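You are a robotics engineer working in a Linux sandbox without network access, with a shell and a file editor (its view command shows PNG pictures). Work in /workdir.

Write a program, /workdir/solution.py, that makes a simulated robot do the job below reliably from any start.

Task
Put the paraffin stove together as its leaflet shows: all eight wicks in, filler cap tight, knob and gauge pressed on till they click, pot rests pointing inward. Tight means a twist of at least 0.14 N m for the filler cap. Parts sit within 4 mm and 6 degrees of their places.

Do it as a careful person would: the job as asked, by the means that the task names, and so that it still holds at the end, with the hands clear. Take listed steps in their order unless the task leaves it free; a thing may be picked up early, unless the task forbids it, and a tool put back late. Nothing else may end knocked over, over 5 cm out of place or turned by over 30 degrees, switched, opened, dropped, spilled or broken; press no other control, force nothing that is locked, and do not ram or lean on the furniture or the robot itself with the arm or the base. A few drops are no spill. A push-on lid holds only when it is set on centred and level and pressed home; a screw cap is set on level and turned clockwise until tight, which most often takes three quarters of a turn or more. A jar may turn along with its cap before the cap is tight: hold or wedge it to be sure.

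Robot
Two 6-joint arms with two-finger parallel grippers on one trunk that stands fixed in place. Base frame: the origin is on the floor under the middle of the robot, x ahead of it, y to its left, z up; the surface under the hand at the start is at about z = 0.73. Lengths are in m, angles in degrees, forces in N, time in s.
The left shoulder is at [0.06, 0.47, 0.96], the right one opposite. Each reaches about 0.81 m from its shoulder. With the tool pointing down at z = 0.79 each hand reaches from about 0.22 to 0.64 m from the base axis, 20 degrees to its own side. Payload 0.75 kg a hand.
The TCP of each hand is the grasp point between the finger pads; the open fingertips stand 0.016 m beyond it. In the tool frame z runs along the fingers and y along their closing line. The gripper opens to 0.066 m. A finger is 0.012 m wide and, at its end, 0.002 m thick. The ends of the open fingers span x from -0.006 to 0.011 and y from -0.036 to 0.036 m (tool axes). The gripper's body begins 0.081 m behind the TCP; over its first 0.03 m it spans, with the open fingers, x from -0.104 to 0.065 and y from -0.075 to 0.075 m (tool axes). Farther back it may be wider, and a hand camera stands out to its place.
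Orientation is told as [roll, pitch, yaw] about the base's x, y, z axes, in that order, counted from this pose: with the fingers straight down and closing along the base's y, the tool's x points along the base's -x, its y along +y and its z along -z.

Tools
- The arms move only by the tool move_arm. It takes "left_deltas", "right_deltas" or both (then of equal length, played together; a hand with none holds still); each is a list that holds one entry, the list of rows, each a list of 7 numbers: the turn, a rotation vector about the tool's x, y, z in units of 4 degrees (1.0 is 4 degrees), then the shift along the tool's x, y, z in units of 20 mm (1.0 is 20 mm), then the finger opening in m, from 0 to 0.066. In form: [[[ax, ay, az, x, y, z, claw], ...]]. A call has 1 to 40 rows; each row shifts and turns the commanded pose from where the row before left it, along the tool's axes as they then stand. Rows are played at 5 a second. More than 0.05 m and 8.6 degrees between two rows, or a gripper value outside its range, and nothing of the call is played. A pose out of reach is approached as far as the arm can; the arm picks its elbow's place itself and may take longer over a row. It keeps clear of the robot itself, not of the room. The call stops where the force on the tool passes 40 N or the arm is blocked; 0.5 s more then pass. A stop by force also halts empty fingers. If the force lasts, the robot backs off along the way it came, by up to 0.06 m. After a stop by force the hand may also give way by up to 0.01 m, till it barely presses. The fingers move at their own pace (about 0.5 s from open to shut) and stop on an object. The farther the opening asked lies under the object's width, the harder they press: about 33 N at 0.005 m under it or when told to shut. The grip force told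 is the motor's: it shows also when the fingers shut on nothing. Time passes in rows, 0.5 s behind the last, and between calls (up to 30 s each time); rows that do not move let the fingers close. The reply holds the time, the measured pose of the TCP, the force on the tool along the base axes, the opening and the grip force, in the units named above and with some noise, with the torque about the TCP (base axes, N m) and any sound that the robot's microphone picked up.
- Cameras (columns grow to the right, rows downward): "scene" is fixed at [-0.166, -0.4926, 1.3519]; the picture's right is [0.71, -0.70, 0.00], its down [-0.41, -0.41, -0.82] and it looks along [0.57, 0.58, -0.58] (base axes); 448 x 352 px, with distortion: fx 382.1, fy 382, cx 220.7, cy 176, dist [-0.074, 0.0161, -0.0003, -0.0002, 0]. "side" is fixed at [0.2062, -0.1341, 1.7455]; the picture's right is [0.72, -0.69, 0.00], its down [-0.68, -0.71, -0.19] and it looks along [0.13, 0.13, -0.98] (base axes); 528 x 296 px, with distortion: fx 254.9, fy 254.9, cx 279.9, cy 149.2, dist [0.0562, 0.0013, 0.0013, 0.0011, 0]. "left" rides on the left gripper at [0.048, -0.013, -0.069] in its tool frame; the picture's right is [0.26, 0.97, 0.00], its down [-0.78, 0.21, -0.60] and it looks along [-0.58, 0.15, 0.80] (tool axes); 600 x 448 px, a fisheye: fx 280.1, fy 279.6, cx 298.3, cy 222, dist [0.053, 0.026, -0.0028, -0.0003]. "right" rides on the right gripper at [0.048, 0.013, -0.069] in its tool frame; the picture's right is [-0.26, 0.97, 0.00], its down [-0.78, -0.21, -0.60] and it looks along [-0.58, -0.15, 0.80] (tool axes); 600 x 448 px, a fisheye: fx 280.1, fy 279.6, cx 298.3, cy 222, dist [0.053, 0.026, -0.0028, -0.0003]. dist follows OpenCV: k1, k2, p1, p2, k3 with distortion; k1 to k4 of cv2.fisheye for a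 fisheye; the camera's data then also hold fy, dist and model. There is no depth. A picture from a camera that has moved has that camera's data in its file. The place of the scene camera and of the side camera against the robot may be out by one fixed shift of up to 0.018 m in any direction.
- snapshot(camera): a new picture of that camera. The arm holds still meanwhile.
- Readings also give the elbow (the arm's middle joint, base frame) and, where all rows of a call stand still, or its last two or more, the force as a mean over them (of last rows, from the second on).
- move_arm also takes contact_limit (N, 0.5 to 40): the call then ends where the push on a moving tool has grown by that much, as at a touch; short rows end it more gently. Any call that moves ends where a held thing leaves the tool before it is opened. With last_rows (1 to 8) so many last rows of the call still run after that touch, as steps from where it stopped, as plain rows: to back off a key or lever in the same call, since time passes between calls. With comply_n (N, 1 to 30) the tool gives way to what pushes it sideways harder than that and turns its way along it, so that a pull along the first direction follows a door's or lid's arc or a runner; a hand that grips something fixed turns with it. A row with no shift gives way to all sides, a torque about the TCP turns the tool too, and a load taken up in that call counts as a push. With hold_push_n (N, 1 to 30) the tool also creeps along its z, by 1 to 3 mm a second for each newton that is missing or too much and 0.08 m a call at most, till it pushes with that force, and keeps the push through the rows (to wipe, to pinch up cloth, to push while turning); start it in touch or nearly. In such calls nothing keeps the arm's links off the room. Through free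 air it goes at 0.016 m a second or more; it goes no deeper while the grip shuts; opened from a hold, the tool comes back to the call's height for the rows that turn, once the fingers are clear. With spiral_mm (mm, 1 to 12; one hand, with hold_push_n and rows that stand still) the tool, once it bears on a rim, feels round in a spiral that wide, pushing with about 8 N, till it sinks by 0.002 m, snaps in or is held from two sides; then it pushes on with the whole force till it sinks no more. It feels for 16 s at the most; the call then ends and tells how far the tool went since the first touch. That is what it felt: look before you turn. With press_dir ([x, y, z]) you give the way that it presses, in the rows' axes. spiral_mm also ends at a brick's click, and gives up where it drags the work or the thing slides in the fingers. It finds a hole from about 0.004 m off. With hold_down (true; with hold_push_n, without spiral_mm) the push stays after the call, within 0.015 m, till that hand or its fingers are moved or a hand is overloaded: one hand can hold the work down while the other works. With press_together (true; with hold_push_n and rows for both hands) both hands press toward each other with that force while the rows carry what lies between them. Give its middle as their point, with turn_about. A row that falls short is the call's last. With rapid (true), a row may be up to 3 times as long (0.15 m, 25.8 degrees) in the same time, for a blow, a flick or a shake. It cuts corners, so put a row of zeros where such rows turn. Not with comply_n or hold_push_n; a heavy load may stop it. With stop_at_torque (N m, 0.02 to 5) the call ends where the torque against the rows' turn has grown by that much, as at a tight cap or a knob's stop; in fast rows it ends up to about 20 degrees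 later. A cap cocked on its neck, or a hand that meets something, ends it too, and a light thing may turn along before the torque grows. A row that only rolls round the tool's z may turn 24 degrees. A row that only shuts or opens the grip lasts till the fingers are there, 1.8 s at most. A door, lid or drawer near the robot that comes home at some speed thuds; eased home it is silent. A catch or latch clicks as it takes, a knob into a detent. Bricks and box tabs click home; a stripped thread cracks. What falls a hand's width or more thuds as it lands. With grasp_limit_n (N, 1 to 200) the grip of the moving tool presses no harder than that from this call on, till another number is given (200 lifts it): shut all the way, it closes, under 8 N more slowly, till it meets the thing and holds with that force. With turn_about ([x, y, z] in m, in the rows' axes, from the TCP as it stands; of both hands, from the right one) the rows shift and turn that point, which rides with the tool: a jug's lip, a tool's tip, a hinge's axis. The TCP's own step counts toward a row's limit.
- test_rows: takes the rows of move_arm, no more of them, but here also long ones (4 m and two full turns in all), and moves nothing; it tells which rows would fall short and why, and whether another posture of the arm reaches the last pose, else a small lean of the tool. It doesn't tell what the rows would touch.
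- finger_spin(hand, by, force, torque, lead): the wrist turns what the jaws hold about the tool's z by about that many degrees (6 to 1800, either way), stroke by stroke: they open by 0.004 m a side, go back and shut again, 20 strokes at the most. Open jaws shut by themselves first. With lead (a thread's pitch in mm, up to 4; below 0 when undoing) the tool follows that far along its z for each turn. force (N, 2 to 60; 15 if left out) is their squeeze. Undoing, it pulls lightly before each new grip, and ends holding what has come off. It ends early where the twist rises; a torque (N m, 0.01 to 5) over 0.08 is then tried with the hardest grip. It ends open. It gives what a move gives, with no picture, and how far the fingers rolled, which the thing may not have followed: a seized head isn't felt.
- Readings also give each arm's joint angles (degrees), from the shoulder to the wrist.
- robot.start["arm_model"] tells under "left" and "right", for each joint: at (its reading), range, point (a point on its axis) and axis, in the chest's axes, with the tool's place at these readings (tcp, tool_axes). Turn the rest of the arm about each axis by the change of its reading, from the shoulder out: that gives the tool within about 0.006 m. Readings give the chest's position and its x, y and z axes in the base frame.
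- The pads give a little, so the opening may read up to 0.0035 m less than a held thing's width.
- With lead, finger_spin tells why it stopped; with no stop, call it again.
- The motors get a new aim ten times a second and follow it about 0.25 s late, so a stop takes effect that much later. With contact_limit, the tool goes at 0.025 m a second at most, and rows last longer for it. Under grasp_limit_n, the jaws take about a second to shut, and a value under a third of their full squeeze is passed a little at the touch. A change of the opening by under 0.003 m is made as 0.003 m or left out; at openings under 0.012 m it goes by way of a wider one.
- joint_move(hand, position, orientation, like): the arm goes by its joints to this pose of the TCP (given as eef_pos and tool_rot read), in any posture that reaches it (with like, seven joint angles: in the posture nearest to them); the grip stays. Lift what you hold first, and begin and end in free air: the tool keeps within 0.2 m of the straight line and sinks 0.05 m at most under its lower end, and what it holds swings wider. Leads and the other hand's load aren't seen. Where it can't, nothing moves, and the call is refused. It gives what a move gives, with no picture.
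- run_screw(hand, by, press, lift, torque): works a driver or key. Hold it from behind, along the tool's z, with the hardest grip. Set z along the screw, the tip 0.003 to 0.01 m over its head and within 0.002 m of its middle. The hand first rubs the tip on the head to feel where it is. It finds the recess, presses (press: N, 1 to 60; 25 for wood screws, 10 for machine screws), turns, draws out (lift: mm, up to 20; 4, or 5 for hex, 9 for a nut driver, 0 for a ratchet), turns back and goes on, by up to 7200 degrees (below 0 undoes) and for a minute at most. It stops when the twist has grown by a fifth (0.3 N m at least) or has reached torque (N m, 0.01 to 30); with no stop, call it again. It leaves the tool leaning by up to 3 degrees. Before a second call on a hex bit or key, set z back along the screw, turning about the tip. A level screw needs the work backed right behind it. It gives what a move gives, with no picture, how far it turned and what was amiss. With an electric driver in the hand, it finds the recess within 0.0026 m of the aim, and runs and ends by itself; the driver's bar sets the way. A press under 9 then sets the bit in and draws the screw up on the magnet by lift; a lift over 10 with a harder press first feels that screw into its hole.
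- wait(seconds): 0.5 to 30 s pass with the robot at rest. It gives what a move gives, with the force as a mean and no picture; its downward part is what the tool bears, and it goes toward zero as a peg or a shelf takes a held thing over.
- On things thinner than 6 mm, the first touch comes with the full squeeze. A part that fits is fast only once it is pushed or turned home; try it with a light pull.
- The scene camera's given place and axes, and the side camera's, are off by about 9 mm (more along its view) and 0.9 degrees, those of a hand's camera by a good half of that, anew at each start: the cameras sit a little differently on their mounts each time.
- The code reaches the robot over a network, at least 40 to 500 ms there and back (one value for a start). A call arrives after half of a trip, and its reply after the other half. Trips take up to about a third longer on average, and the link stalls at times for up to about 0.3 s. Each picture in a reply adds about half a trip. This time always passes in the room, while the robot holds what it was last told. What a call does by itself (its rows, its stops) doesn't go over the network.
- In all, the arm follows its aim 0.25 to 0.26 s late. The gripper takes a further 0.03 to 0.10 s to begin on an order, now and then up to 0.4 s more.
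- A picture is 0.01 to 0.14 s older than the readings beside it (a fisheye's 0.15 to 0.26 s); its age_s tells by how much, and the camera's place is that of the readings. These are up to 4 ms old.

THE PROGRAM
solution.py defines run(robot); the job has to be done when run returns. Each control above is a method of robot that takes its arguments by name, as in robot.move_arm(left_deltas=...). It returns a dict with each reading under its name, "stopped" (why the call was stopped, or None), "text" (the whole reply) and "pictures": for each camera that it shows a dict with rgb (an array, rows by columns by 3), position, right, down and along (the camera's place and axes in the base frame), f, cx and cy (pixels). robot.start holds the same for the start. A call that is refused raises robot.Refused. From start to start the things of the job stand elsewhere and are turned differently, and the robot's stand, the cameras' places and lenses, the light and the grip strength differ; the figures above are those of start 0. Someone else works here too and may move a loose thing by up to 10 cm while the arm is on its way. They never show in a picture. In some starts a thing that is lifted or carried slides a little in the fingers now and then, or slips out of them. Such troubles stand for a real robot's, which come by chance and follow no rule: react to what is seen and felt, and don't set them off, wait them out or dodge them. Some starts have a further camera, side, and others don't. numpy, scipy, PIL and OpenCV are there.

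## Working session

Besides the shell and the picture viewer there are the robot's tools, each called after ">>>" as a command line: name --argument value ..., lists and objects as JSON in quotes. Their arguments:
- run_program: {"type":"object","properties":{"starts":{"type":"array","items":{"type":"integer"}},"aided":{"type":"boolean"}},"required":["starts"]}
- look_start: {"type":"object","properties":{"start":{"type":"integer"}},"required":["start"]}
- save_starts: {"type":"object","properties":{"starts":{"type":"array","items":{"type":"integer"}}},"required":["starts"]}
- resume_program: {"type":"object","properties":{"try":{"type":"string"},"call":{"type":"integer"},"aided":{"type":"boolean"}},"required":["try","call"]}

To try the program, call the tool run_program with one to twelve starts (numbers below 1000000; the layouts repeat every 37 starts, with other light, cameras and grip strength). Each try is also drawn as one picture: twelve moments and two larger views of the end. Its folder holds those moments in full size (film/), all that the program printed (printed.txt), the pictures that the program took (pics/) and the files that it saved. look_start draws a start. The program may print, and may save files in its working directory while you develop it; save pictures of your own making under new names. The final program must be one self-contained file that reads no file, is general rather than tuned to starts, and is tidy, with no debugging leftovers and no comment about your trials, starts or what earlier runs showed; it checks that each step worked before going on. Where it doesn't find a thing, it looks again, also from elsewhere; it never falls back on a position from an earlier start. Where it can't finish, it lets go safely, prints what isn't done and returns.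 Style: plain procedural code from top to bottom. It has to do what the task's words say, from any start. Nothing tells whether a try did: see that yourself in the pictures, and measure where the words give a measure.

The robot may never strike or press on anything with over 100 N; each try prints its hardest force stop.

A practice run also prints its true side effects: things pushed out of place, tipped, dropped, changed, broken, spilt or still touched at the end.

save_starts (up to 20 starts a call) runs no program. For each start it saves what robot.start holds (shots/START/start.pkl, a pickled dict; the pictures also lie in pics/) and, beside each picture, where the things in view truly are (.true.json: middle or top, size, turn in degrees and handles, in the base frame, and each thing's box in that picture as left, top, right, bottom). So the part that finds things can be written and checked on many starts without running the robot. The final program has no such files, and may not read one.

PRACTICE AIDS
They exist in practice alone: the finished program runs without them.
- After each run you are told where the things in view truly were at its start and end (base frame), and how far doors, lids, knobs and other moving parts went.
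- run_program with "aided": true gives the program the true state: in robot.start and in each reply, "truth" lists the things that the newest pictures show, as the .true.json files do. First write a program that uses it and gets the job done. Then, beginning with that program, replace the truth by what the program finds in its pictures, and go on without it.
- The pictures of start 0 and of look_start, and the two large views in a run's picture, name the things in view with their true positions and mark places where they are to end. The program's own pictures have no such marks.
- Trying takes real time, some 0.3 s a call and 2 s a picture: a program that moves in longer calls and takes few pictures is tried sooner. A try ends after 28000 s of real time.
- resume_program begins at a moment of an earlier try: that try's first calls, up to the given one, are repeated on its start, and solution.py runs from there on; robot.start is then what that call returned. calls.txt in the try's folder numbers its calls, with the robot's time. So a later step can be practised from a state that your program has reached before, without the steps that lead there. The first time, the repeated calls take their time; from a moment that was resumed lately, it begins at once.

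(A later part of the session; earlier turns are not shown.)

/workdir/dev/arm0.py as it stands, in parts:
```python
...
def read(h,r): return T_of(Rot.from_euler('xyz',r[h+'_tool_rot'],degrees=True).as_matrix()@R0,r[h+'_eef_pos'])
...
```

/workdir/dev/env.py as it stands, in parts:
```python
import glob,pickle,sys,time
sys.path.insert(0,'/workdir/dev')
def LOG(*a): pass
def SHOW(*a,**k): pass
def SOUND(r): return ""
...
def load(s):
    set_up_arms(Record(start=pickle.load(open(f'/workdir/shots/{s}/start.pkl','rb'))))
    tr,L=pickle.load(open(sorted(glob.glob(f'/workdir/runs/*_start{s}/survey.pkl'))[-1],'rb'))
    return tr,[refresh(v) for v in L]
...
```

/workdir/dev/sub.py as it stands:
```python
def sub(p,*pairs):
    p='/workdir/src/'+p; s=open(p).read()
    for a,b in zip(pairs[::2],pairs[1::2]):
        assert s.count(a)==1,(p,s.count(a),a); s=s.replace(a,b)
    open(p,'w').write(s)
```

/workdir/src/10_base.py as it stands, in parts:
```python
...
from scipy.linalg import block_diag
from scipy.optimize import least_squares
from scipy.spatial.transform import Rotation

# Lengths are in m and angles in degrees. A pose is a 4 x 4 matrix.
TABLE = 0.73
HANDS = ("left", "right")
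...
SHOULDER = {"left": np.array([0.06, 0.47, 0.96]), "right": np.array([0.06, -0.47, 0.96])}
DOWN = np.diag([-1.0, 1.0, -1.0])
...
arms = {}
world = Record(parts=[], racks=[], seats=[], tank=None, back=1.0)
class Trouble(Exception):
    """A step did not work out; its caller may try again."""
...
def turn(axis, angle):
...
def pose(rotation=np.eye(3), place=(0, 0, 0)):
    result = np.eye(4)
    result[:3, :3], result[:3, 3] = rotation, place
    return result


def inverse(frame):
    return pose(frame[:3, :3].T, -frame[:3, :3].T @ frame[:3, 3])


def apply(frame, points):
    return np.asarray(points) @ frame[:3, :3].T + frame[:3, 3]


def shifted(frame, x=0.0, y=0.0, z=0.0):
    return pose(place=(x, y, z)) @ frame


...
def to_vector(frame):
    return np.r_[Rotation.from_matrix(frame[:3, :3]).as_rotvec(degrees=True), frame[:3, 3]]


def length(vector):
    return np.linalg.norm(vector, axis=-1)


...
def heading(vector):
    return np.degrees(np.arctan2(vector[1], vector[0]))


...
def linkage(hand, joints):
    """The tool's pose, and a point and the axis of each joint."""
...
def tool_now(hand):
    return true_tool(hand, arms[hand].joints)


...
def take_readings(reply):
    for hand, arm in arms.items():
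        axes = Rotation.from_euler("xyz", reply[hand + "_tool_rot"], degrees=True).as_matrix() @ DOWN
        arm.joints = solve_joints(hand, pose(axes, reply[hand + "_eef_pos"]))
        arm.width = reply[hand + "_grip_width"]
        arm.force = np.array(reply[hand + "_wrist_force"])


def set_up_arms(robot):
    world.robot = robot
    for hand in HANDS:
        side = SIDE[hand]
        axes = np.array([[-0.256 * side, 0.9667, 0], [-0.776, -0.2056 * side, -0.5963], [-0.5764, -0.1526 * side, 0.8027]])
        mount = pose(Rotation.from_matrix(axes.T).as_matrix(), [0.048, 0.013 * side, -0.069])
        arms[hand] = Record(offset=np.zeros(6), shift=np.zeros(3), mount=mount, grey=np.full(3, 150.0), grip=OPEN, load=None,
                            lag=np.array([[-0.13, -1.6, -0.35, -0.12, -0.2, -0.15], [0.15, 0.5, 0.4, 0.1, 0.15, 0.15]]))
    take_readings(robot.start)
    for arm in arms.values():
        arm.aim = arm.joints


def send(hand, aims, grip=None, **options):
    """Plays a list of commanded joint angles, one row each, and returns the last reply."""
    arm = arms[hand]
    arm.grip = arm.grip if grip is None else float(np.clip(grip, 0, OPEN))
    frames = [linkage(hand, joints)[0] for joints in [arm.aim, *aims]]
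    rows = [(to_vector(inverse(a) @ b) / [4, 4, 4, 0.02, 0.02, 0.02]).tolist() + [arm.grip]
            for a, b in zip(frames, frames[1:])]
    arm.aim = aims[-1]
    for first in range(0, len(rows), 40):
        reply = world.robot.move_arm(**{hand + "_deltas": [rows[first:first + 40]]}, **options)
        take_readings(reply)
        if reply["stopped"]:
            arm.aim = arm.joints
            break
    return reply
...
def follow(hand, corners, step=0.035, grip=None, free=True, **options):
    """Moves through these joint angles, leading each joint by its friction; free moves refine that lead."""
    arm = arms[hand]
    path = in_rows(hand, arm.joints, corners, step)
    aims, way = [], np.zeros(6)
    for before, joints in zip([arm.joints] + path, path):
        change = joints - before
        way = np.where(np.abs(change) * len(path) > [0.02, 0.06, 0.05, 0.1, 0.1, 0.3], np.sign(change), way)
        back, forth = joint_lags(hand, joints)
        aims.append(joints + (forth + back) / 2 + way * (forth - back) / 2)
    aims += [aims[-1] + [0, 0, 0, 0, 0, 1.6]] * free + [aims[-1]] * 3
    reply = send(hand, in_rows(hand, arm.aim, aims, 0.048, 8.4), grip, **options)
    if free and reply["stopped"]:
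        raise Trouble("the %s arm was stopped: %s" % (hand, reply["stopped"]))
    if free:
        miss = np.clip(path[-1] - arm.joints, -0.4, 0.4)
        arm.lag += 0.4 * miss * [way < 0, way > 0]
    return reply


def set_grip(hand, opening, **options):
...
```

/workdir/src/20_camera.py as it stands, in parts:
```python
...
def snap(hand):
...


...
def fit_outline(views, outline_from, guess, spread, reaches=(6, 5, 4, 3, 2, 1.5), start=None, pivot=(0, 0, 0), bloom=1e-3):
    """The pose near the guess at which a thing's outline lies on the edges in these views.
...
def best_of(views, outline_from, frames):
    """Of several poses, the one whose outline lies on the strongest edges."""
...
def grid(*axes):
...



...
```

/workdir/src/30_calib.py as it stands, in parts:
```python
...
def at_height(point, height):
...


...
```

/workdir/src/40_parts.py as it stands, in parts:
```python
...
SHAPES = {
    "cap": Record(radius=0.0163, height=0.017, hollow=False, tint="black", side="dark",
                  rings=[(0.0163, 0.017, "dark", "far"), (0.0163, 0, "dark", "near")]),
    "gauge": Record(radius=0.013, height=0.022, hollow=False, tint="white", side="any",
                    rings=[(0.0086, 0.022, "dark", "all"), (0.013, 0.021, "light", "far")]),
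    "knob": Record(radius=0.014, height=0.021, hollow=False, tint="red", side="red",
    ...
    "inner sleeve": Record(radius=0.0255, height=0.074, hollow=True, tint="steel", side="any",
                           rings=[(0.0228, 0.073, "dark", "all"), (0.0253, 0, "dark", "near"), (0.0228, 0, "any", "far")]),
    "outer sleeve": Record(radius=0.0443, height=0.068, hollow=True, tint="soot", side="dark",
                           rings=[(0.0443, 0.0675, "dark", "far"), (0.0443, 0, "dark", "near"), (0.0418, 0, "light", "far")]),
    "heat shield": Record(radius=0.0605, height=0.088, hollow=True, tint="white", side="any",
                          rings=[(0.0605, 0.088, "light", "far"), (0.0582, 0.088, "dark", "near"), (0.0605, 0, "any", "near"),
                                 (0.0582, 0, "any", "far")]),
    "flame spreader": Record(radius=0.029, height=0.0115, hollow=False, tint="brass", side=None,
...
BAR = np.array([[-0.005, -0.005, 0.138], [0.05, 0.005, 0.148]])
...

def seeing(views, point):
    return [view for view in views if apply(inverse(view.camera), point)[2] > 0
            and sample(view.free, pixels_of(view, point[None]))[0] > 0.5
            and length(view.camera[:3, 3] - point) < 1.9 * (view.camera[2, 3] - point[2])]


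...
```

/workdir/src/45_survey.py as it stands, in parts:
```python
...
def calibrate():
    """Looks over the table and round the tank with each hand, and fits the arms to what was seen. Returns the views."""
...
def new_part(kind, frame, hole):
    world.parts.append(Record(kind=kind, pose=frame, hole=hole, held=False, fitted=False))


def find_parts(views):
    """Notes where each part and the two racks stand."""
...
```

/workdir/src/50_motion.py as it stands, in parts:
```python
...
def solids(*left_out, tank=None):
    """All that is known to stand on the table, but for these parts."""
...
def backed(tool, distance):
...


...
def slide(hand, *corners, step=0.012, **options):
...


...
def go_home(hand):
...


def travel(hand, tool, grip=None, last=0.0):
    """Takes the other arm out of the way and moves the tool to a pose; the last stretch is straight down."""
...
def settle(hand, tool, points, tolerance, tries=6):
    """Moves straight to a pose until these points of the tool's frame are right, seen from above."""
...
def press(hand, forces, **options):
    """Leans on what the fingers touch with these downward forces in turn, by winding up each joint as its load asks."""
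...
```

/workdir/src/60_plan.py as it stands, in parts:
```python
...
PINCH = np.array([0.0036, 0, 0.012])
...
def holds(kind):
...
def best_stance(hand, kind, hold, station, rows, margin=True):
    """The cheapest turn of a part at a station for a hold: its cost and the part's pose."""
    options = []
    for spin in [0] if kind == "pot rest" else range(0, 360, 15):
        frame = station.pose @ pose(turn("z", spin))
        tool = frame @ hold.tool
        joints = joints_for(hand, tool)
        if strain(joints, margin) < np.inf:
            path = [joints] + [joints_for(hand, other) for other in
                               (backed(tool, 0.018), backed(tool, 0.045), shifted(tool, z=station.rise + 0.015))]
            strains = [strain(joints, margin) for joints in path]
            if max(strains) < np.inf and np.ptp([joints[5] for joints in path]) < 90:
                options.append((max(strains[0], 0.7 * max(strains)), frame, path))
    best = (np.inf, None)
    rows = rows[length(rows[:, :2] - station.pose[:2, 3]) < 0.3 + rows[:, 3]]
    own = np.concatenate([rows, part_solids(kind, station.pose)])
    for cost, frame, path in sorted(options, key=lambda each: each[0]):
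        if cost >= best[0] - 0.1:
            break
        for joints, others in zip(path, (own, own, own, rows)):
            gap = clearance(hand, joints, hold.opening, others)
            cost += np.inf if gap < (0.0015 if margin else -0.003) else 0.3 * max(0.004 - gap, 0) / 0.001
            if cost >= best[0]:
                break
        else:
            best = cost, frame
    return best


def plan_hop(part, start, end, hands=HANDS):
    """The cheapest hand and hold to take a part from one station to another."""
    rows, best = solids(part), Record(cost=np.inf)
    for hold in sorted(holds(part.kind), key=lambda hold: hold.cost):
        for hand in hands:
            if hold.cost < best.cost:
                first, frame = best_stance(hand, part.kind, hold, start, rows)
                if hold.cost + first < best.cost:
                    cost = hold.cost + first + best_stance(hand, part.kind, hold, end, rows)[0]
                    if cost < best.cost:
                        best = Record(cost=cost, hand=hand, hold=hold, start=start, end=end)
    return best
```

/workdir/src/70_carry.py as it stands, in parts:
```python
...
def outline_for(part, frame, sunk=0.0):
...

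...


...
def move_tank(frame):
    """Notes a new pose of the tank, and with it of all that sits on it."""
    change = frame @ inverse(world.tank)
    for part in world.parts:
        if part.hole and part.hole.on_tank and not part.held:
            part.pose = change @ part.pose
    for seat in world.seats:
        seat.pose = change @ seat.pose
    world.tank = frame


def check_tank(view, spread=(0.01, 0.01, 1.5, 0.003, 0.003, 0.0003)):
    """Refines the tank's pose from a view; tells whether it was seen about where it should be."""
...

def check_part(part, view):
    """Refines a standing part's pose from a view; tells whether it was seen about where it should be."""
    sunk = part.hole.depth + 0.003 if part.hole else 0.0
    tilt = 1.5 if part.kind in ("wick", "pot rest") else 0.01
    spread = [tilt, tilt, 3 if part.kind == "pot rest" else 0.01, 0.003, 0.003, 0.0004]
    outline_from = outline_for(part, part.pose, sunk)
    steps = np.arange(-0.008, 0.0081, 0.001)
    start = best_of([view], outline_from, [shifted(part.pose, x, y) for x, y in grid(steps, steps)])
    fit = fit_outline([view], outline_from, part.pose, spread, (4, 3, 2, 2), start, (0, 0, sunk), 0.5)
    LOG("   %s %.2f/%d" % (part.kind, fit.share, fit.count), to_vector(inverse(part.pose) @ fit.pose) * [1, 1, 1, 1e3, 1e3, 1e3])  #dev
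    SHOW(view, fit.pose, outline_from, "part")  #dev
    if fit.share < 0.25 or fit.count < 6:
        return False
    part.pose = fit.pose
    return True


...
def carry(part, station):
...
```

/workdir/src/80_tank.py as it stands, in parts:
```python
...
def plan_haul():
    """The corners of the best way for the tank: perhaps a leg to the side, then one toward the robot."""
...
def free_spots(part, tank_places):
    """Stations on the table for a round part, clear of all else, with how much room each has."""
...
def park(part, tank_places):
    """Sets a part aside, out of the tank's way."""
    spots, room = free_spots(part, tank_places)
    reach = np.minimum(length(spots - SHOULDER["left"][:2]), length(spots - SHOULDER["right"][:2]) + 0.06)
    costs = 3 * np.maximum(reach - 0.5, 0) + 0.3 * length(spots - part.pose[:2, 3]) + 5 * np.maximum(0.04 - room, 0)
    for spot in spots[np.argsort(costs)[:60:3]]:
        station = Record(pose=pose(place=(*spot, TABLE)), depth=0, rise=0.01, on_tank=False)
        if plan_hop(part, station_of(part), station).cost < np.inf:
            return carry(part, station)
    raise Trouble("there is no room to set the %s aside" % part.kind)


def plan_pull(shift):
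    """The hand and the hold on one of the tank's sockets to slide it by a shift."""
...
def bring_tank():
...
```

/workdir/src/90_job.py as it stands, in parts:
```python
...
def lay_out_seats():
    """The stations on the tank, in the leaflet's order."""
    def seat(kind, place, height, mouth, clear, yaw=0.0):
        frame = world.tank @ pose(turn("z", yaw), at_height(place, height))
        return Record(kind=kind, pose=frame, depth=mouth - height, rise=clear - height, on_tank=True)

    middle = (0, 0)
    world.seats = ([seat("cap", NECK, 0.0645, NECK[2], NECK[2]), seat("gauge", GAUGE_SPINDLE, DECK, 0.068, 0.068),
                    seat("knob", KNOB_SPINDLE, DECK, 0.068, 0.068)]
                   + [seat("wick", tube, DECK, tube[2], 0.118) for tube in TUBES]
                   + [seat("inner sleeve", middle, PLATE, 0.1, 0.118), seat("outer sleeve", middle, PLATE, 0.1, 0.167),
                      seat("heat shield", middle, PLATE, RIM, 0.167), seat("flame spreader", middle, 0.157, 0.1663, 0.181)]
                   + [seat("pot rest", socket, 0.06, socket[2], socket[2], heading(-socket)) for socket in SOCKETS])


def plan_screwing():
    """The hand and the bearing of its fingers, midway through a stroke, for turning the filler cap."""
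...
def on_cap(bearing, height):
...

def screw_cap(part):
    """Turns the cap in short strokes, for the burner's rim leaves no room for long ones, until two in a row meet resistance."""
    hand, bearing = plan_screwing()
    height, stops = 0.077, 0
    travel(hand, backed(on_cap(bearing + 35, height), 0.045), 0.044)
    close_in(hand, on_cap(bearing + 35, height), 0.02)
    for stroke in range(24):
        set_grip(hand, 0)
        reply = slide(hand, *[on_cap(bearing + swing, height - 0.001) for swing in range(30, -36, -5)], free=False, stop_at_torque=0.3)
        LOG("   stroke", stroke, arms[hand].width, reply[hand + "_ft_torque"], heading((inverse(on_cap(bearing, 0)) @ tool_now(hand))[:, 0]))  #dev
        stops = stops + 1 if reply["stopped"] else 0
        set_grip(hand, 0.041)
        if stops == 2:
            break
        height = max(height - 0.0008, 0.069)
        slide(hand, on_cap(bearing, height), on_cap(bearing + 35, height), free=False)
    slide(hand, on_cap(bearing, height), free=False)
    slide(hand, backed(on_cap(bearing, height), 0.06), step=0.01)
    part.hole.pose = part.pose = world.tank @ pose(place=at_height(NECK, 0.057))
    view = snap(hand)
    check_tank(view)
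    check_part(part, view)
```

```bash
cd /workdir; cat > /tmp/e.py <<'E'
import sys; sys.path.insert(0,'/workdir/dev')
from sub import sub
sub('40_parts.py',
'''rings=[(0.0228, 0.073, "dark", "all"), (0.0253, 0, "dark", "near"), (0.0228, 0, "any", "far")]),''',
'''rings=[(0.023, 0.0735, "dark", "all"), (0.0254, 0.0735, "light", "far"), (0.0254, 0, "dark", "near"),
                                  (0.023, 0, "any", "far")]),''',
'''rings=[(0.0443, 0.0675, "dark", "far"), (0.0443, 0, "dark", "near"), (0.0418, 0, "light", "far")]),''',
'''rings=[(0.0421, 0.0668, "dark", "all"), (0.0443, 0.0668, "any", "far"), (0.0443, 0, "dark", "near"),
                                  (0.0421, 0, "light", "far")]),''',
'''rings=[(0.0605, 0.088, "light", "far"), (0.0582, 0.088, "dark", "near"), (0.0605, 0, "any", "near"),
                                 (0.0582, 0, "any", "far")]),''',
'''rings=[(0.058, 0.087, "dark", "all"), (0.0605, 0.087, "light", "far"), (0.0605, 0, "any", "near"),
                                 (0.058, 0, "any", "far")]),''')
sub('10_base.py',
'''from scipy.optimize import least_squares
''','''from scipy.optimize import least_squares
from scipy.sparse.csgraph import dijkstra
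''',
'''    take_readings(robot.start)
    for arm in arms.values():
        arm.aim = arm.joints

''','''    take_readings(robot.start)
    for hand in HANDS:
        anchor(hand)


def anchor(hand):
    """Makes the commanded pose known exactly, by an absolute move to where the tool is."""
    arm = arms[hand]
    arm.aim, tool = arm.joints, linkage(hand, arm.joints)[0]
    angles = Rotation.from_matrix(tool[:3, :3] @ DOWN).as_euler("xyz", degrees=True)
    try:
        take_readings(world.robot.joint_move(hand=hand, position=tool[:3, 3].tolist(), orientation=angles.tolist(),
                                             like=np.insert(arm.joints, 2, 0).tolist()))
    except world.robot.Refused as refusal:
        LOG("   anchor refused", refusal)  #dev
        pass
    LOG("   anchor", arm.joints - arm.aim)  #dev

''',
'''            arm.aim = arm.joints
            break''','''            anchor(hand)
            break''',
'''        miss = np.clip(path[-1] - arm.joints, -0.4, 0.4)
        arm.lag += 0.4 * miss * [way < 0, way > 0]''','''        arm.lag += np.clip(0.45 * (path[-1] - arm.joints), -0.3, 0.3) * [way < 0, way > 0]''')
sub('45_survey.py','hole=hole, held=False, fitted=False))','hole=hole, held=False, fitted=False, mishaps=[]))')
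s=open('/workdir/src/60_plan.py').read()
s=s[:s.index('def plan_hop(')]+'''def plan_ways(part, stations):
    """For each station, the cost of taking a part there, if need be by way of the others, and the first hop of that way."""
    stations, rows = [station_of(part)] + stations, solids(part)
    grips = [(hand, number, hold) for hand in HANDS for number, hold in enumerate(holds(part.kind))]
    costs = np.array([[best_stance(hand, part.kind, hold, station, rows)[0] + hold.cost / 2 + part.mishaps.count((hand, number))
                       for hand, number, hold in grips] for station in stations])
    pairs = costs[:, None] + costs
    totals, previous = dijkstra(pairs.min(axis=2) + 4, indices=0, return_predecessors=True)
    ways = []
    for end, goal in enumerate(stations[1:], 1):
        first = end
        while previous[first] > 0:
            first = previous[first]
        hand, number, hold = grips[pairs[0, first].argmin()]
        ways.append(Record(cost=totals[end], goal=goal, station=stations[first], hand=hand, number=number, hold=hold))
    return ways
'''
s=s.replace('''    options = []
    for spin in''','''    options = []
    if length(station.pose[:2, 3] - SHOULDER[hand][:2]) > 0.82:
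        return np.inf, None
    for spin in''')
open('/workdir/src/60_plan.py','w').write(s)

s=open('/workdir/src/70_carry.py').read()
s=s[:s.index('def check_part(')]+'''def fit_part(part, view, guess, spread, pivot, starts, tag):
    """The best fit of a part's outline from several first poses; None where it is not seen."""
    sunk = part.hole.depth + 0.002 if part.hole and not part.held and height_of(part.kind) > 0.03 else 0.0
    outline_from = outline_for(part, guess, sunk)
    firsts = [(best_of([view], outline_from, starts), (4, 3, 2, 2)), (guess, (6, 4, 3, 2, 2)), (guess, (14, 10, 8, 6, 4, 3, 2, 2))]
    fit = max((fit_outline([view], outline_from, guess, spread, reaches, start, pivot, 0.5) for start, reaches in firsts),
              key=lambda fit: fit.count)
    LOG("   %s %s %.2f/%d" % (tag, part.kind, fit.share, fit.count), to_vector(inverse(guess) @ fit.pose) * [1, 1, 1, 1e3, 1e3, 1e3], TRUTH(part.kind, fit.pose))  #dev
    SHOW(view, fit.pose, outline_from, tag)  #dev
    return fit.pose if fit.share > 0.4 and fit.count > 8 else None


def check_part(part, view):
    """Refines a standing part's pose from a view; tells whether it was seen about where it should be."""
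    tilt = 1.5 if part.hole else 0.01
    spread = [tilt, tilt, 4 if part.kind == "pot rest" else 0.01, 0.003, 0.003, 0.0004]
    steps = np.arange(-0.008, 0.0081, 0.001)
    found = fit_part(part, view, part.pose, spread, (0, 0, part.hole.depth if part.hole else 0),
                     [shifted(part.pose, x, y) for x, y in grid(steps, steps)], "part")
    if found is not None:
        part.pose = found
    return found is not None


def check_seat(part, view):
    """Measures a part that is in a seat; tells whether it sits right."""
    seat = part.hole
    guess = spun_like(part.kind, seat.pose, part.pose) @ pose(turn("y", 3.0 * (part.kind == "pot rest")))
    spread = [2, 2, 4 if part.kind == "pot rest" else 0.01, seat.play, seat.play, 0.004]
    found = fit_part(part, view, guess, spread, (0, 0, seat.depth),
                     [shifted(guess, z=high) for high in np.arange(0, seat.depth + 0.003, 0.001)], "seat")
    if found is None:
        return False
    part.pose, miss = found, to_vector(inverse(guess) @ found)
    return length(miss[:2]) < 4 and abs(miss[2]) < 5 and length(miss[3:5]) < 0.0035 and miss[5] < 0.003


def check_load(hand, view):
    """Refines how the load sits in the fingers from a view; tells whether it was seen."""
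    arm = arms[hand]
    guess = view.tool @ arm.held
    starts = [shifted(view.tool @ pose(turn("y", angle), PINCH) @ pose(place=-PINCH) @ arm.held, z=-drop)
              for angle, drop in grid(np.arange(-12, 13), np.arange(-0.002, 0.0081, 0.001))]
    found = fit_part(arm.load, view, guess, [3, 3, 2, 0.001, 0.001, 0.0015], apply(inverse(arm.held), PINCH), starts, "load")
    if found is not None:
        arm.held = inverse(view.tool) @ found
    return found is not None


# ---------------------------------------------------------------- picking up and setting down

NUDGES = np.array([[0, 0], [0, 0], [1.8, 0], [-1.8, 0], [0, 1.5], [0, -1.5], [3.6, 0], [-3.6, 0]]) / 1000


def on_table(frame):
    return Record(pose=frame, depth=0.0, rise=0.01, on_tank=False)


def station_of(part):
    return Record(**{**vars(part.hole), "pose": part.pose}) if part.hole else on_table(part.pose)


def spun_like(kind, frame, other):
    """A round part's pose turned about its own axis to face like another pose."""
    return frame if kind == "pot rest" else frame @ pose(turn("z", heading((inverse(frame) @ other)[:, 0])))


def close_in(hand, tool, last):
    """Brings the open fingers to a pose; they are lined up before the last stretch."""
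    slide(hand, backed(tool, last + 0.015), backed(tool, last), step=0.008)
    settle(hand, backed(tool, last), [PINCH], 0.002)
    slide(hand, tool, step=0.008, free=False)


def pick(part, hand, hold):
    arm = arms[hand]
    stance = best_stance(hand, part.kind, hold, station_of(part), solids(part), False)[1]
    travel(hand, backed(stance @ hold.tool, 0.045), hold.opening)
    if not check_part(part, snap(hand)):
        raise Trouble("the %s is not where it was" % part.kind)
    part.pose = spun_like(part.kind, part.pose, stance)
    tool = part.pose @ hold.tool
    close_in(hand, tool, 0.02)
    LOG("   at grasp", to_vector(inverse(tool) @ tool_now(hand)) * [1, 1, 1, 1e3, 1e3, 1e3])  #dev
    held = inverse(tool_now(hand)) @ part.pose
    reply = set_grip(hand, 0)
    LOG("   width %.4f force %.1f" % (arm.width, reply[hand + "_grip_force"]))  #dev
    if not max(hold.width - 0.005, 0.0008) < arm.width < hold.width + 0.003:
        raise Trouble("the fingers missed the %s" % part.kind)
    part.held, part.fitted, arm.load = True, False, part
    arm.held = shifted(held, y=-apply(held, hold.point)[1])
    slide(hand, shifted(tool_now(hand), z=station_of(part).rise + 0.015), step=0.01)
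    LOG("   lifted, width %.4f" % arm.width)  #dev


def line_up(hand, station, stance, nudge):
    """Looks at the load and the tank and brings the load right over a station's mouth; returns the tool's pose at the seat."""
    arm = arms[hand]
    slide(hand, shifted(stance @ inverse(arm.held), z=station.rise + 0.007))
    view = snap(hand)
    if not check_load(hand, view):
        raise Trouble("the %s is not seen in the hand" % arm.load.kind)
    if station.on_tank:
        check_tank(view)
    tool = spun_like(arm.load.kind, station.pose, stance) @ inverse(arm.held)
    tool = shifted(tool, *turn("z", heading(tool[:, 1]) - 90)[:2, :2] @ nudge)
    slide(hand, shifted(tool, z=station.rise + 0.01), shifted(tool, z=station.depth + 0.004), step=0.006)
    settle(hand, shifted(tool, z=station.depth + 0.004), [arm.held[:3, 3]], 0.0007 if station.depth else 0.003)
    return tool


def work_in(hand, tool):
    """Goes down to a pose in short steps until it is there or sticks; tells by how much the tool stays above it."""
    before, high = np.inf, tool_now(hand)[2, 3] - tool[2, 3]
    while 0.001 < high < before - 0.006:
        slide(hand, shifted(tool, z=max(high - 0.012, -0.002)), step=0.004, free=False)
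        before, high = high, tool_now(hand)[2, 3] - tool[2, 3]
        LOG("   in: high %.1f" % (high * 1000), (apply(tool_now(hand), arms[hand].held[:3, 3]) - apply(tool, arms[hand].held[:3, 3]))[:2] * 1000, arms[hand].force)  #dev
    return high


def press_on(hand):
    """Presses the load ever harder until it clicks."""
    for force in range(14, 60, 7):
        reply = press(hand, [force] * 3)
        LOG("   press", force, arms[hand].force, SOUND(reply), in_tank(hand))  #dev
        if "snap" in reply["text"] or "click" in reply["text"]:
            press(hand, [force, force / 2, 0, 0])
            return True
        if reply["stopped"]:
            break
    press(hand, [10, 0, 0])
    return False


def let_go(hand, hold, station):
    arm = arms[hand]
    part = arm.load
    set_grip(hand, hold.opening)
    part.pose = spun_like(part.kind, station.pose, tool_now(hand) @ arm.held)
    part.hole, part.held, arm.load = station if station.depth else None, False, None
    slide(hand, backed(tool_now(hand), 0.045), step=0.01)


def put(hand, hold, station):
    """Sets the load into a station; tells whether it is seen to sit right there."""
    arm = arms[hand]
    part = arm.load
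    stance = best_stance(hand, part.kind, Record(tool=inverse(arm.held), opening=hold.opening), station, solids(), False)[1]
    if stance is None:
        raise Trouble("the %s can't be set down as it is held" % part.kind)
    travel(hand, shifted(stance @ inverse(arm.held), z=station.rise + 0.015), last=0.015)
    for nudge in NUDGES:
        if work_in(hand, line_up(hand, station, stance, nudge)) < max(station.depth - 0.003, 0.004):
            break
    else:
        slide(hand, shifted(tool_now(hand), z=station.rise - station.depth + 0.015))
        raise Trouble("the %s does not go in" % part.kind)
    fast = press_on(hand) if station.on_tank and part.kind in ("gauge", "knob") else True
    let_go(hand, hold, station)
    view = snap(hand)
    if station.on_tank:
        check_tank(view)
        return check_seat(part, view) and fast
    return check_part(part, view)


def hop(part, way):
    """Takes a part over the first stretch of its way; tells whether it is seen to sit right there."""
    if way.cost == np.inf:
        raise Trouble("no hand can take the %s to its place" % part.kind)
    LOG("hop", part.kind, way.hand, "cost %.1f" % way.cost, way.hold.point, "lean %.0f" % np.degrees(np.arccos(-way.hold.tool[2, 2])), "from", part.pose[:2, 3], "to", way.station.pose[:2, 3], "goal", way.goal.pose[:2, 3])  #dev
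    part.mishaps.append((way.hand, way.number))
    pick(part, way.hand, way.hold)
    right = put(way.hand, way.hold, way.station)
    if right:
        part.mishaps.pop()
    return right
'''
open('/workdir/src/70_carry.py','w').write(s)
sub('40_parts.py','''def seeing(views, point):''','''def height_of(kind):
    return BAR[1, 2] if kind == "pot rest" else SHAPES[kind].height


def seeing(views, point):''')
sub('80_tank.py','''        station = Record(pose=pose(place=(*spot, TABLE)), depth=0, rise=0.01, on_tank=False)
        if plan_hop(part, station_of(part), station).cost < np.inf:
            return carry(part, station)''','''        way = plan_ways(part, [on_table(pose(place=(*spot, TABLE)))])[0]
        if way.cost < np.inf:
            return hop(part, way)''')
sub('90_job.py','''    def seat(kind, place, height, mouth, clear, yaw=0.0):''','''    def seat(kind, place, height, mouth, clear, play=0.0007, yaw=0.0):''',
'rise=clear - height, on_tank=True)','rise=clear - height, play=play, on_tank=True)',
'''[seat("inner sleeve", middle, PLATE, 0.1, 0.118), seat("outer sleeve", middle, PLATE, 0.1, 0.167),
                      seat("heat shield", middle, PLATE, RIM, 0.167), seat("flame spreader", middle, 0.157, 0.1663, 0.181)]''',
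'''[seat("inner sleeve", middle, PLATE, 0.1, 0.118, 0.002), seat("outer sleeve", middle, PLATE, 0.1, 0.167, 0.002),
                      seat("heat shield", middle, PLATE, RIM, 0.167, 0.002),
                      seat("flame spreader", middle, 0.157, 0.1663, 0.181, 0.002)]''',
'socket[2], socket[2], heading(-socket))','socket[2], socket[2], 0.001, heading(-socket))')
s=open('/workdir/src/90_job.py').read()
s=s[:s.index('def screw_cap(')]+'''def twist(hand, bearing, height, swings, **options):
    reply = slide(hand, *[on_cap(bearing + swing, height) for swing in swings], free=False, **options)
    LOG("   twist %.0f w %.4f" % (swing_of(hand, bearing), arms[hand].width), reply[hand + "_ft_torque"], SOUND(reply)[:30])  #dev
    return reply


def swing_of(hand, bearing):
    return heading((inverse(on_cap(bearing, 0)) @ tool_now(hand))[:, 0]) * -1


def screw_cap(part):
    """Turns the cap in short strokes, for the burner's rim leaves no room for long ones; tells whether it got tight."""
    hand, bearing = plan_screwing()
    height, torque, torques = 0.076, 0.0, [0.0]
    travel(hand, backed(on_cap(bearing + 35, height), 0.045), 0.044)
    if not check_tank(snap(hand)):
        raise Trouble("the tank is not where it was")
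    close_in(hand, on_cap(bearing + 35, height + 0.001), 0.02)
    for _ in range(24):
        set_grip(hand, 0)
        if not 0.028 < arms[hand].width < 0.035:
            raise Trouble("the fingers missed the cap")
        reply = twist(hand, bearing, height, range(30, -36, -5), stop_at_torque=0.3)
        if reply["stopped"]:
            set_grip(hand, 0.041)
            twist(hand, bearing, height, [20])
            set_grip(hand, 0)
            for swing in range(15, -26, -4):
                torque = twist(hand, bearing, height, [swing])[hand + "_ft_torque"][2] - np.median(torques)
                if torque > 0.33:
                    break
        else:
            torques.append(reply[hand + "_ft_torque"][2])
        set_grip(hand, 0.041)
        if torque > 0.2:
            break
        height = max(height - 0.0008, 0.068)
        twist(hand, bearing, height + 0.001, [0, 35])
    twist(hand, bearing, height, [0])
    slide(hand, backed(on_cap(bearing, height), 0.06), step=0.01)
    part.hole.pose = world.tank @ pose(place=at_height(NECK, 0.057))
    view = snap(hand)
    check_tank(view)
    return check_seat(part, view) and torque > 0.2


def free_seats(kind, part):
    return [seat for seat in world.seats if seat.kind == kind and not any(other.hole is seat for other in world.parts if other is not part)]


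def relay_spots(part):
    """A few free places on the table that both hands reach."""
    spots, room = free_spots(part, world.tank[None, :2, 3])
    costs = np.maximum(*(length(spots - SHOULDER[hand][:2]) for hand in HANDS)) + 3 * np.maximum(0.04 - room, 0)
    return [on_table(pose(place=(*spot, TABLE))) for spot in spots[np.argsort(costs)[:40:8]]]


def next_way(part):
    """The way for a part to the free seat of its kind that is hardest to get to."""
    seats = free_seats(part.kind, part)
    ways = plan_ways(part, seats)
    if part.kind not in ("wick", "pot rest") and ways[0].cost > 14:
        return plan_ways(part, seats + relay_spots(part))[0]
    if not any(way.goal is part.goal for way in ways):
        part.goal = max(ways, key=lambda way: (way.cost < np.inf, way.cost)).goal
    return next(way for way in ways if way.goal is part.goal)


def mount(part):
    """Takes a part to its seat and makes it fast there."""
    part.goal = None
    for _ in range(6):
        way = next_way(part)
        if hop(part, way) and way.station is way.goal:
            part.fitted = part.kind != "cap" or screw_cap(part)
            return
    raise Trouble("the %s does not sit right" % part.kind)


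def assemble():
    for seat in world.seats:
        loose = [part for part in world.parts if part.kind == seat.kind and not part.fitted]
        if loose and sum(part.kind == seat.kind and part.fitted for part in world.parts) <= [other for other in world.seats if other.kind == seat.kind].index(seat):
            CHECKPOINT(seat.kind)  #dev
            mount(min(loose, key=lambda part: length(part.pose[:3, 3] - SHOULDER["right"])))
'''
s=s.replace('''    for seat in world.seats:
        loose = [part for part in world.parts if part.kind == seat.kind and not part.fitted]
        if loose and sum(part.kind == seat.kind and part.fitted for part in world.parts) <= [other for other in world.seats if other.kind == seat.kind].index(seat):
            CHECKPOINT(seat.kind)  #dev
            mount(min(loose, key=lambda part: length(part.pose[:3, 3] - SHOULDER["right"])))
''','''    for kind in dict.fromkeys(seat.kind for seat in world.seats):
        loose = [part for part in world.parts if part.kind == kind and not part.fitted]
        for part in sorted(loose, key=lambda part: length(part.pose[:3, 3] - SHOULDER["right"])):
            CHECKPOINT(kind)  #dev
            mount(part)
''')
open('/workdir/src/90_job.py','w').write(s)
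E
python3 /tmp/e.py; cat >> dev/harness.py <<'E'
def in_tank(hand): return apply(inverse(world.tank),(tool_now(hand)@arms[hand].held)[:3,3])*1000
E
cat >> dev/env.py <<'E'
def TRUTH(*a): return ''
def CHECKPOINT(*a): pass
E
cat > dev/t2.py <<'E'
exec(open('/workdir/dev/env.py').read())
def hop(part,way):
    if way.cost==np.inf: raise Trouble('NO WAY '+part.kind)
    print(' %s:%s%.0f/%d%s'%(part.kind[:2],way.hand[0],way.cost,np.degrees(np.arccos(-way.hold.tool[2,2])),'' if way.station is way.goal else '>'),end='')
    s=way.station; part.pose=s.pose@pose(turn('y',3*(part.kind=='pot rest'))); part.hole=s if s.depth else None; return True
def pull_tank(shift):
    hand,hold=plan_pull(shift); print(' pull',hand[0],int(np.degrees(np.arccos(-hold.tool[2,2])).round()),end='')
    move_tank(shifted(world.tank,*shift))
def screw_cap(part): plan_screwing(); return True
for s in map(int,sys.argv[1:]):
    a,w=pickle.load(open(f'/tmp/world{s}.pkl','rb')); arms.update(a); vars(world).update(w); lay_out_seats()
    for p in world.parts: p.mishaps=[]
    t0=time.time(); c=plan_haul(); print(s,c[[0,2]].ravel(),end='')
    try: bring_tank(); assemble()
    except Trouble as e: print(' !!!',e,end='')
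    print(' (%.0fs)'%(time.time()-t0))
E
(python3 dev/t2.py 0 1 2 3 4 5 > /tmp/o1 2>&1 &  python3 dev/t2.py 6 7 8 9 10 11 > /tmp/o2 2>&1; wait); cat /tmp/o1 /tmp/o2
```

```text
0 [ 0.55 -0.05  0.35  0.  ] ca:l4/10 kn:l4/0 ou:l4/0 pull r 8 pull r 0 pull r 0 ca:l5/10 ga:r4/0 kn:l4/0 wi:r5/10 wi:r5/10 wi:r4/10 wi:r4/10 wi:r4/0 wi:r4/0 wi:r4/0 wi:r4/0 in:l4/0 ou:l4/0 he:l4/0 fl:l5/0 po:r6/29 po:r6/29 po:r6/10 po:r13/68 (6s)
1 [0.6  0.03 0.38 0.03] ca:r4/0 kn:r4/0 fl:l4/0 pull r 32 pull r 16 pull l 0 ca:r4/0 ga:r6/19 kn:r6/19 wi:r5/19 wi:r5/19 wi:r5/19 wi:r5/19 wi:r4/10 wi:r4/10 wi:r4/10 wi:r4/10 in:l4/0 ou:l4/0 he:l6/19 fl:l4/0 po:r9/52 po:r9/19> po:l4/0 po:r7/40 !!! NO WAY pot rest (5s)
2 [0.56 0.06 0.39 0.03] ca:l4/0 ga:l4/0 pull l 8 pull l 0 ca:l4/0 ga:l4/0 kn:r10/50 wi:r6/19 wi:r5/19 wi:r5/19 wi:r5/19 wi:r5/19 wi:r4/10 wi:r4/10 wi:r4/10 in:l4/0 ou:l4/0 he:l4/0 fl:l5/0 po:r9/19> po:l4/0 po:r9/52 po:r6/29 po:r9/52 (5s)
3 [0.53 0.02 0.43 0.07] ca:l4/0 ga:l4/0 fl:l4/0 pull l 8 pull l 0 ca:l5/10 ga:l4/0 kn:l11/19 wi:l7/40 wi:l6/29 wi:r6/29 wi:l5/19 wi:l6/29 wi:l4/10 wi:r5/19 wi:l4/10 in:l4/0 ou:l4/0 he:l4/0 fl:l5/0 po:r11/40> po:l4/0 po:r11/19> po:l5/29 po:r7/40 po:r12/59 (5s)
4 [ 0.49 -0.02  0.36  0.03] ca:r4/0 in:l4/0 fl:l4/0 pull r 0 pull r 0 ca:r4/0 ga:r4/10 kn:l4/0 wi:r5/19 wi:r5/19 wi:r5/19 wi:r5/10 wi:r4/10 wi:r4/10 wi:r4/10 wi:r4/0 in:l4/0 ou:l4/0 he:l4/0 fl:l4/0 po:r8/10> po:l4/0 po:r8/52 po:r4/10 po:r5/19 (6s)
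5 [0.56 0.06 0.34 0.1 ] ca:l4/0 ga:l4/10 kn:l5/0 in:l4/0 ou:l4/0 pull l 8 pull l 0 pull l 0 ca:l4/0 ga:l4/10 kn:l5/0 wi:r6/29 wi:r6/29 wi:l6/29 wi:r6/19 wi:l5/19 wi:r5/19 wi:r5/19 wi:r5/19 in:l4/0 ou:l4/0 he:l4/0 fl:l4/0 po:r10/10> po:l6/0 po:r8/52 po:r7/40 po:r5/19 (6s)
6 [0.51 0.13 0.36 0.11] kn:l4/0 fl:l4/0 pull l 0 pull l 0 ca:r4/0 ga:r8/10> ga:l4/0 kn:l4/0 wi:l6/29 wi:l7/40 wi:l5/19 wi:l6/29 wi:l5/19 wi:l5/19 wi:l4/10 wi:l5/19 in:l4/0 ou:l4/0 he:l4/0 fl:l4/0 po:l8/40 po:l8/40 po:r8/52 po:r8/52 (6s)
7 [ 0.53 -0.    0.39  0.02] kn:l4/0 pull l 16 pull l 0 ca:l5/10 ga:r4/10 kn:l4/0 wi:r5/19 wi:r5/19 wi:r5/19 wi:r5/19 wi:r5/10 wi:r4/10 wi:r4/10 wi:r4/10 in:l4/10 ou:l4/0 he:l4/0 fl:l5/10 po:r9/19> po:l4/0 po:r8/52 po:r6/29 po:r8/52 (5s)
8 [0.53 0.03 0.4  0.04] ca:l4/0 ga:r5/19 pull l 8 pull l 0 ca:l4/0 ga:r5/19 kn:l4/0 wi:r6/29 wi:r6/29 wi:r6/29 wi:r5/19 wi:r5/19 wi:r5/10 wi:r5/10 wi:r4/10 in:l4/0 ou:l4/0 he:l4/0 fl:l5/0 po:r10/10> po:l5/29 po:r9/40 po:r8/40 po:r12/68 (5s)
9 [ 0.59 -0.1   0.39  0.  ] kn:r4/0 !!! there is no room to set the outer sleeve aside (0s)
10 [0.58 0.05 0.39 0.02] ca:l4/0 ga:r4/0 kn:r5/10 pull l 8 pull l 0 pull l 0 ca:l4/0 ga:r4/10 kn:r8/19 wi:r5/19 wi:r5/19 wi:r5/19 wi:r5/19 wi:r5/19 wi:r4/10 wi:r4/10 wi:r4/10 in:l4/10 ou:l4/0 he:l4/0 fl:l5/10 po:r10/19> po:l4/0 po:r9/52 po:r7/40 po:r9/52 (5s)
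11 [0.57 0.05 0.38 0.08] ca:l4/0 kn:r4/10 ou:l4/0 fl:l4/0 pull l 16 pull l 0 pull l 0 ca:l4/0 ga:r5/19 kn:l5/19 wi:r7/29 wi:r6/29 wi:r6/29 wi:l5/29 wi:r5/29 wi:r5/19 wi:l5/19 wi:r5/19 in:l4/0 ou:l4/0 he:l4/0 fl:l4/0 po:r11/19> po:l6/10 po:r8/52 po:r8/40 po:r7/40 (5s)
```

```bash
cd /workdir; cat > dev/main.py <<'E'
def main(robot):
    set_up_arms(robot); find_parts(calibrate()); lay_out_seats(); CHECKPOINT('surveyed')
    LOG(*[a.lag for a in arms.values()])
    bring_tank(); assemble()
    for hand in HANDS: go_home(hand)
E
```

```text
(no output)
```

>>> run_program --starts '[2,7,4]' --aided true

```text
start 2: the program ran to its end; ended at 264 s after 118 calls; force stops 0; side effects: none; picture: runs/028_start2/film.png
truly, at the start (base frame, m): stove tank middle [0.564, 0.057, 0.78], turned 91.0 degrees; stove wick middle [0.356, -0.105, 0.767], turned -1.0 degrees; stove wick middle [0.392, -0.105, 0.767], turned -1.0 degrees; stove wick middle [0.355, -0.141, 0.767], turned -1.0 degrees; stove wick middle [0.391, -0.141, 0.767], turned -1.0 degrees; stove wick middle [0.355, -0.177, 0.767], turned -1.0 degrees; stove wick middle [0.391, -0.177, 0.767], turned -1.0 degrees; stove wick middle [0.354, -0.213, 0.767], turned -1.0 degrees; stove wick middle [0.39, -0.213, 0.767], turned -1.0 degrees; inner sleeve middle [0.389, 0.293, 0.767], turned -1.0 degrees; outer sleeve middle [0.492, 0.262, 0.764], turned 5.0 degrees; heat shield middle [0.64, 0.242, 0.774], turned 5.0 degrees; flame spreader middle [0.387, 0.192, 0.743], turned 132.0 degrees; pot rest middle [0.522, -0.23, 0.819], turned -88.0 degrees; pot rest middle [0.564, -0.229, 0.819], turned -88.0 degrees; pot rest middle [0.606, -0.227, 0.819], turned -88.0 degrees
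truly, at the end (base frame, m): stove tank middle [0.398, 0.039, 0.78], turned 100.0 degrees; stove wick middle [0.356, -0.105, 0.767], turned -1.0 degrees; stove wick middle [0.392, -0.105, 0.767], turned -1.0 degrees; stove wick middle [0.355, -0.141, 0.767], turned -1.0 degrees; stove wick middle [0.391, -0.141, 0.767], turned -1.0 degrees; stove wick middle [0.355, -0.177, 0.767], turned -1.0 degrees; stove wick middle [0.391, -0.177, 0.767], turned -1.0 degrees; stove wick middle [0.354, -0.213, 0.767], turned -1.0 degrees; stove wick middle [0.39, -0.213, 0.767], turned -1.0 degrees; inner sleeve middle [0.389, 0.293, 0.767], turned -1.0 degrees; outer sleeve middle [0.492, 0.262, 0.764], turned 5.0 degrees; heat shield middle [0.64, 0.242, 0.774], turned 5.0 degrees; flame spreader middle [0.387, 0.192, 0.743], turned 132.0 degrees; pot rest middle [0.522, -0.23, 0.819], turned -88.0 degrees; pot rest middle [0.564, -0.229, 0.819], turned -88.0 degrees; pot rest middle [0.606, -0.227, 0.819], turned -88.0 degrees
EXC Trouble('the cap is not where it was')
calls 118 clock 263.0 cpu 22

start 7: the program ran to its end; ended at 623 s after 264 calls; force stops 0; side effects: ps gauge is still touched; picture: runs/028_start7/film.png
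truly, at the start (base frame, m): stove tank middle [0.533, 0.001, 0.78], turned -93.0 degrees; stove wick middle [0.313, -0.135, 0.767], turned 17.0 degrees; stove wick middle [0.347, -0.124, 0.767], turned 17.0 degrees; stove wick middle [0.323, -0.169, 0.767], turned 17.0 degrees; stove wick middle [0.358, -0.159, 0.767], turned 17.0 degrees; stove wick middle [0.334, -0.204, 0.767], turned 17.0 degrees; stove wick middle [0.368, -0.193, 0.767], turned 17.0 degrees; stove wick middle [0.345, -0.238, 0.767], turned 17.0 degrees; stove wick middle [0.379, -0.228, 0.767], turned 17.0 degrees; inner sleeve middle [0.422, 0.161, 0.767], turned 3.0 degrees; outer sleeve middle [0.421, 0.258, 0.764], turned -15.0 degrees; heat shield middle [0.572, 0.196, 0.774], turned -78.0 degrees; flame spreader middle [0.292, 0.203, 0.743], turned -3.0 degrees; pot rest middle [0.504, -0.207, 0.819], turned -90.0 degrees; pot rest middle [0.546, -0.207, 0.819], turned -90.0 degrees; pot rest middle [0.588, -0.207, 0.819], turned -90.0 degrees
truly, at the end (base frame, m): stove tank middle [0.359, 0.033, 0.78], turned -88.0 degrees; stove wick middle [0.313, -0.135, 0.767], turned 17.0 degrees; stove wick middle [0.347, -0.124, 0.767], turned 17.0 degrees; stove wick middle [0.323, -0.169, 0.767], turned 17.0 degrees; stove wick middle [0.358, -0.159, 0.767], turned 17.0 degrees; stove wick middle [0.334, -0.204, 0.767], turned 17.0 degrees; stove wick middle [0.368, -0.193, 0.767], turned 17.0 degrees; stove wick middle [0.345, -0.238, 0.767], turned 17.0 degrees; stove wick middle [0.379, -0.228, 0.767], turned 17.0 degrees; inner sleeve middle [0.422, 0.162, 0.767], turned 4.0 degrees; outer sleeve middle [0.421, 0.258, 0.764], turned -15.0 degrees; heat shield middle [0.572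, 0.196, 0.774], turned -78.0 degrees; flame spreader middle [0.292, 0.203, 0.743], turned -3.0 degrees; pot rest middle [0.504, -0.207, 0.819], turned -90.0 degrees; pot rest middle [0.546, -0.207, 0.819], turned -90.0 degrees; pot rest middle [0.588, -0.207, 0.819], turned -90.0 degrees
EXC Trouble('the gauge does not go in')
calls 264 clock 622.3 cpu 24

start 4: the program ran to its end; ended at 118 s after 57 calls; force stops 0; side effects: none; picture: runs/028_start4/film.png
truly, at the start (base frame, m): stove tank middle [0.489, -0.016, 0.78], turned -84.0 degrees; stove wick middle [0.295, -0.227, 0.767], turned 35.0 degrees; stove wick middle [0.324, -0.206, 0.767], turned 35.0 degrees; stove wick middle [0.316, -0.256, 0.767], turned 35.0 degrees; stove wick middle [0.345, -0.236, 0.767], turned 35.0 degrees; stove wick middle [0.337, -0.286, 0.767], turned 35.0 degrees; stove wick middle [0.366, -0.265, 0.767], turned 35.0 degrees; stove wick middle [0.357, -0.315, 0.767], turned 35.0 degrees; stove wick middle [0.387, -0.294, 0.767], turned 35.0 degrees; inner sleeve middle [0.283, 0.026, 0.767], turned -106.0 degrees; outer sleeve middle [0.45, 0.235, 0.764], turned 79.0 degrees; heat shield middle [0.592, 0.184, 0.774], turned 81.0 degrees; flame spreader middle [0.286, 0.123, 0.743], turned -177.0 degrees; pot rest middle [0.462, -0.203, 0.819], turned -101.0 degrees; pot rest middle [0.503, -0.21, 0.819], turned -101.0 degrees; pot rest middle [0.545, -0.218, 0.819], turned -101.0 degrees
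truly, at the end (base frame, m): stove tank middle [0.489, -0.016, 0.78], turned -84.0 degrees; stove wick middle [0.295, -0.227, 0.767], turned 35.0 degrees; stove wick middle [0.324, -0.206, 0.767], turned 35.0 degrees; stove wick middle [0.316, -0.256, 0.767], turned 35.0 degrees; stove wick middle [0.345, -0.236, 0.767], turned 35.0 degrees; stove wick middle [0.337, -0.286, 0.767], turned 35.0 degrees; stove wick middle [0.366, -0.265, 0.767], turned 35.0 degrees; stove wick middle [0.357, -0.315, 0.767], turned 35.0 degrees; stove wick middle [0.387, -0.294, 0.767], turned 35.0 degrees; inner sleeve middle [0.283, 0.026, 0.767], turned -106.0 degrees; outer sleeve middle [0.45, 0.235, 0.764], turned 79.0 degrees; heat shield middle [0.592, 0.184, 0.774], turned 81.0 degrees; flame spreader middle [0.286, 0.123, 0.743], turned -177.0 degrees; pot rest middle [0.462, -0.203, 0.819], turned -101.0 degrees; pot rest middle [0.503, -0.21, 0.819], turned -101.0 degrees; pot rest middle [0.545, -0.218, 0.819], turned -101.0 degrees
EXC Trouble('the gauge is not in sight')
calls 57 clock 118.0 cpu 12
```

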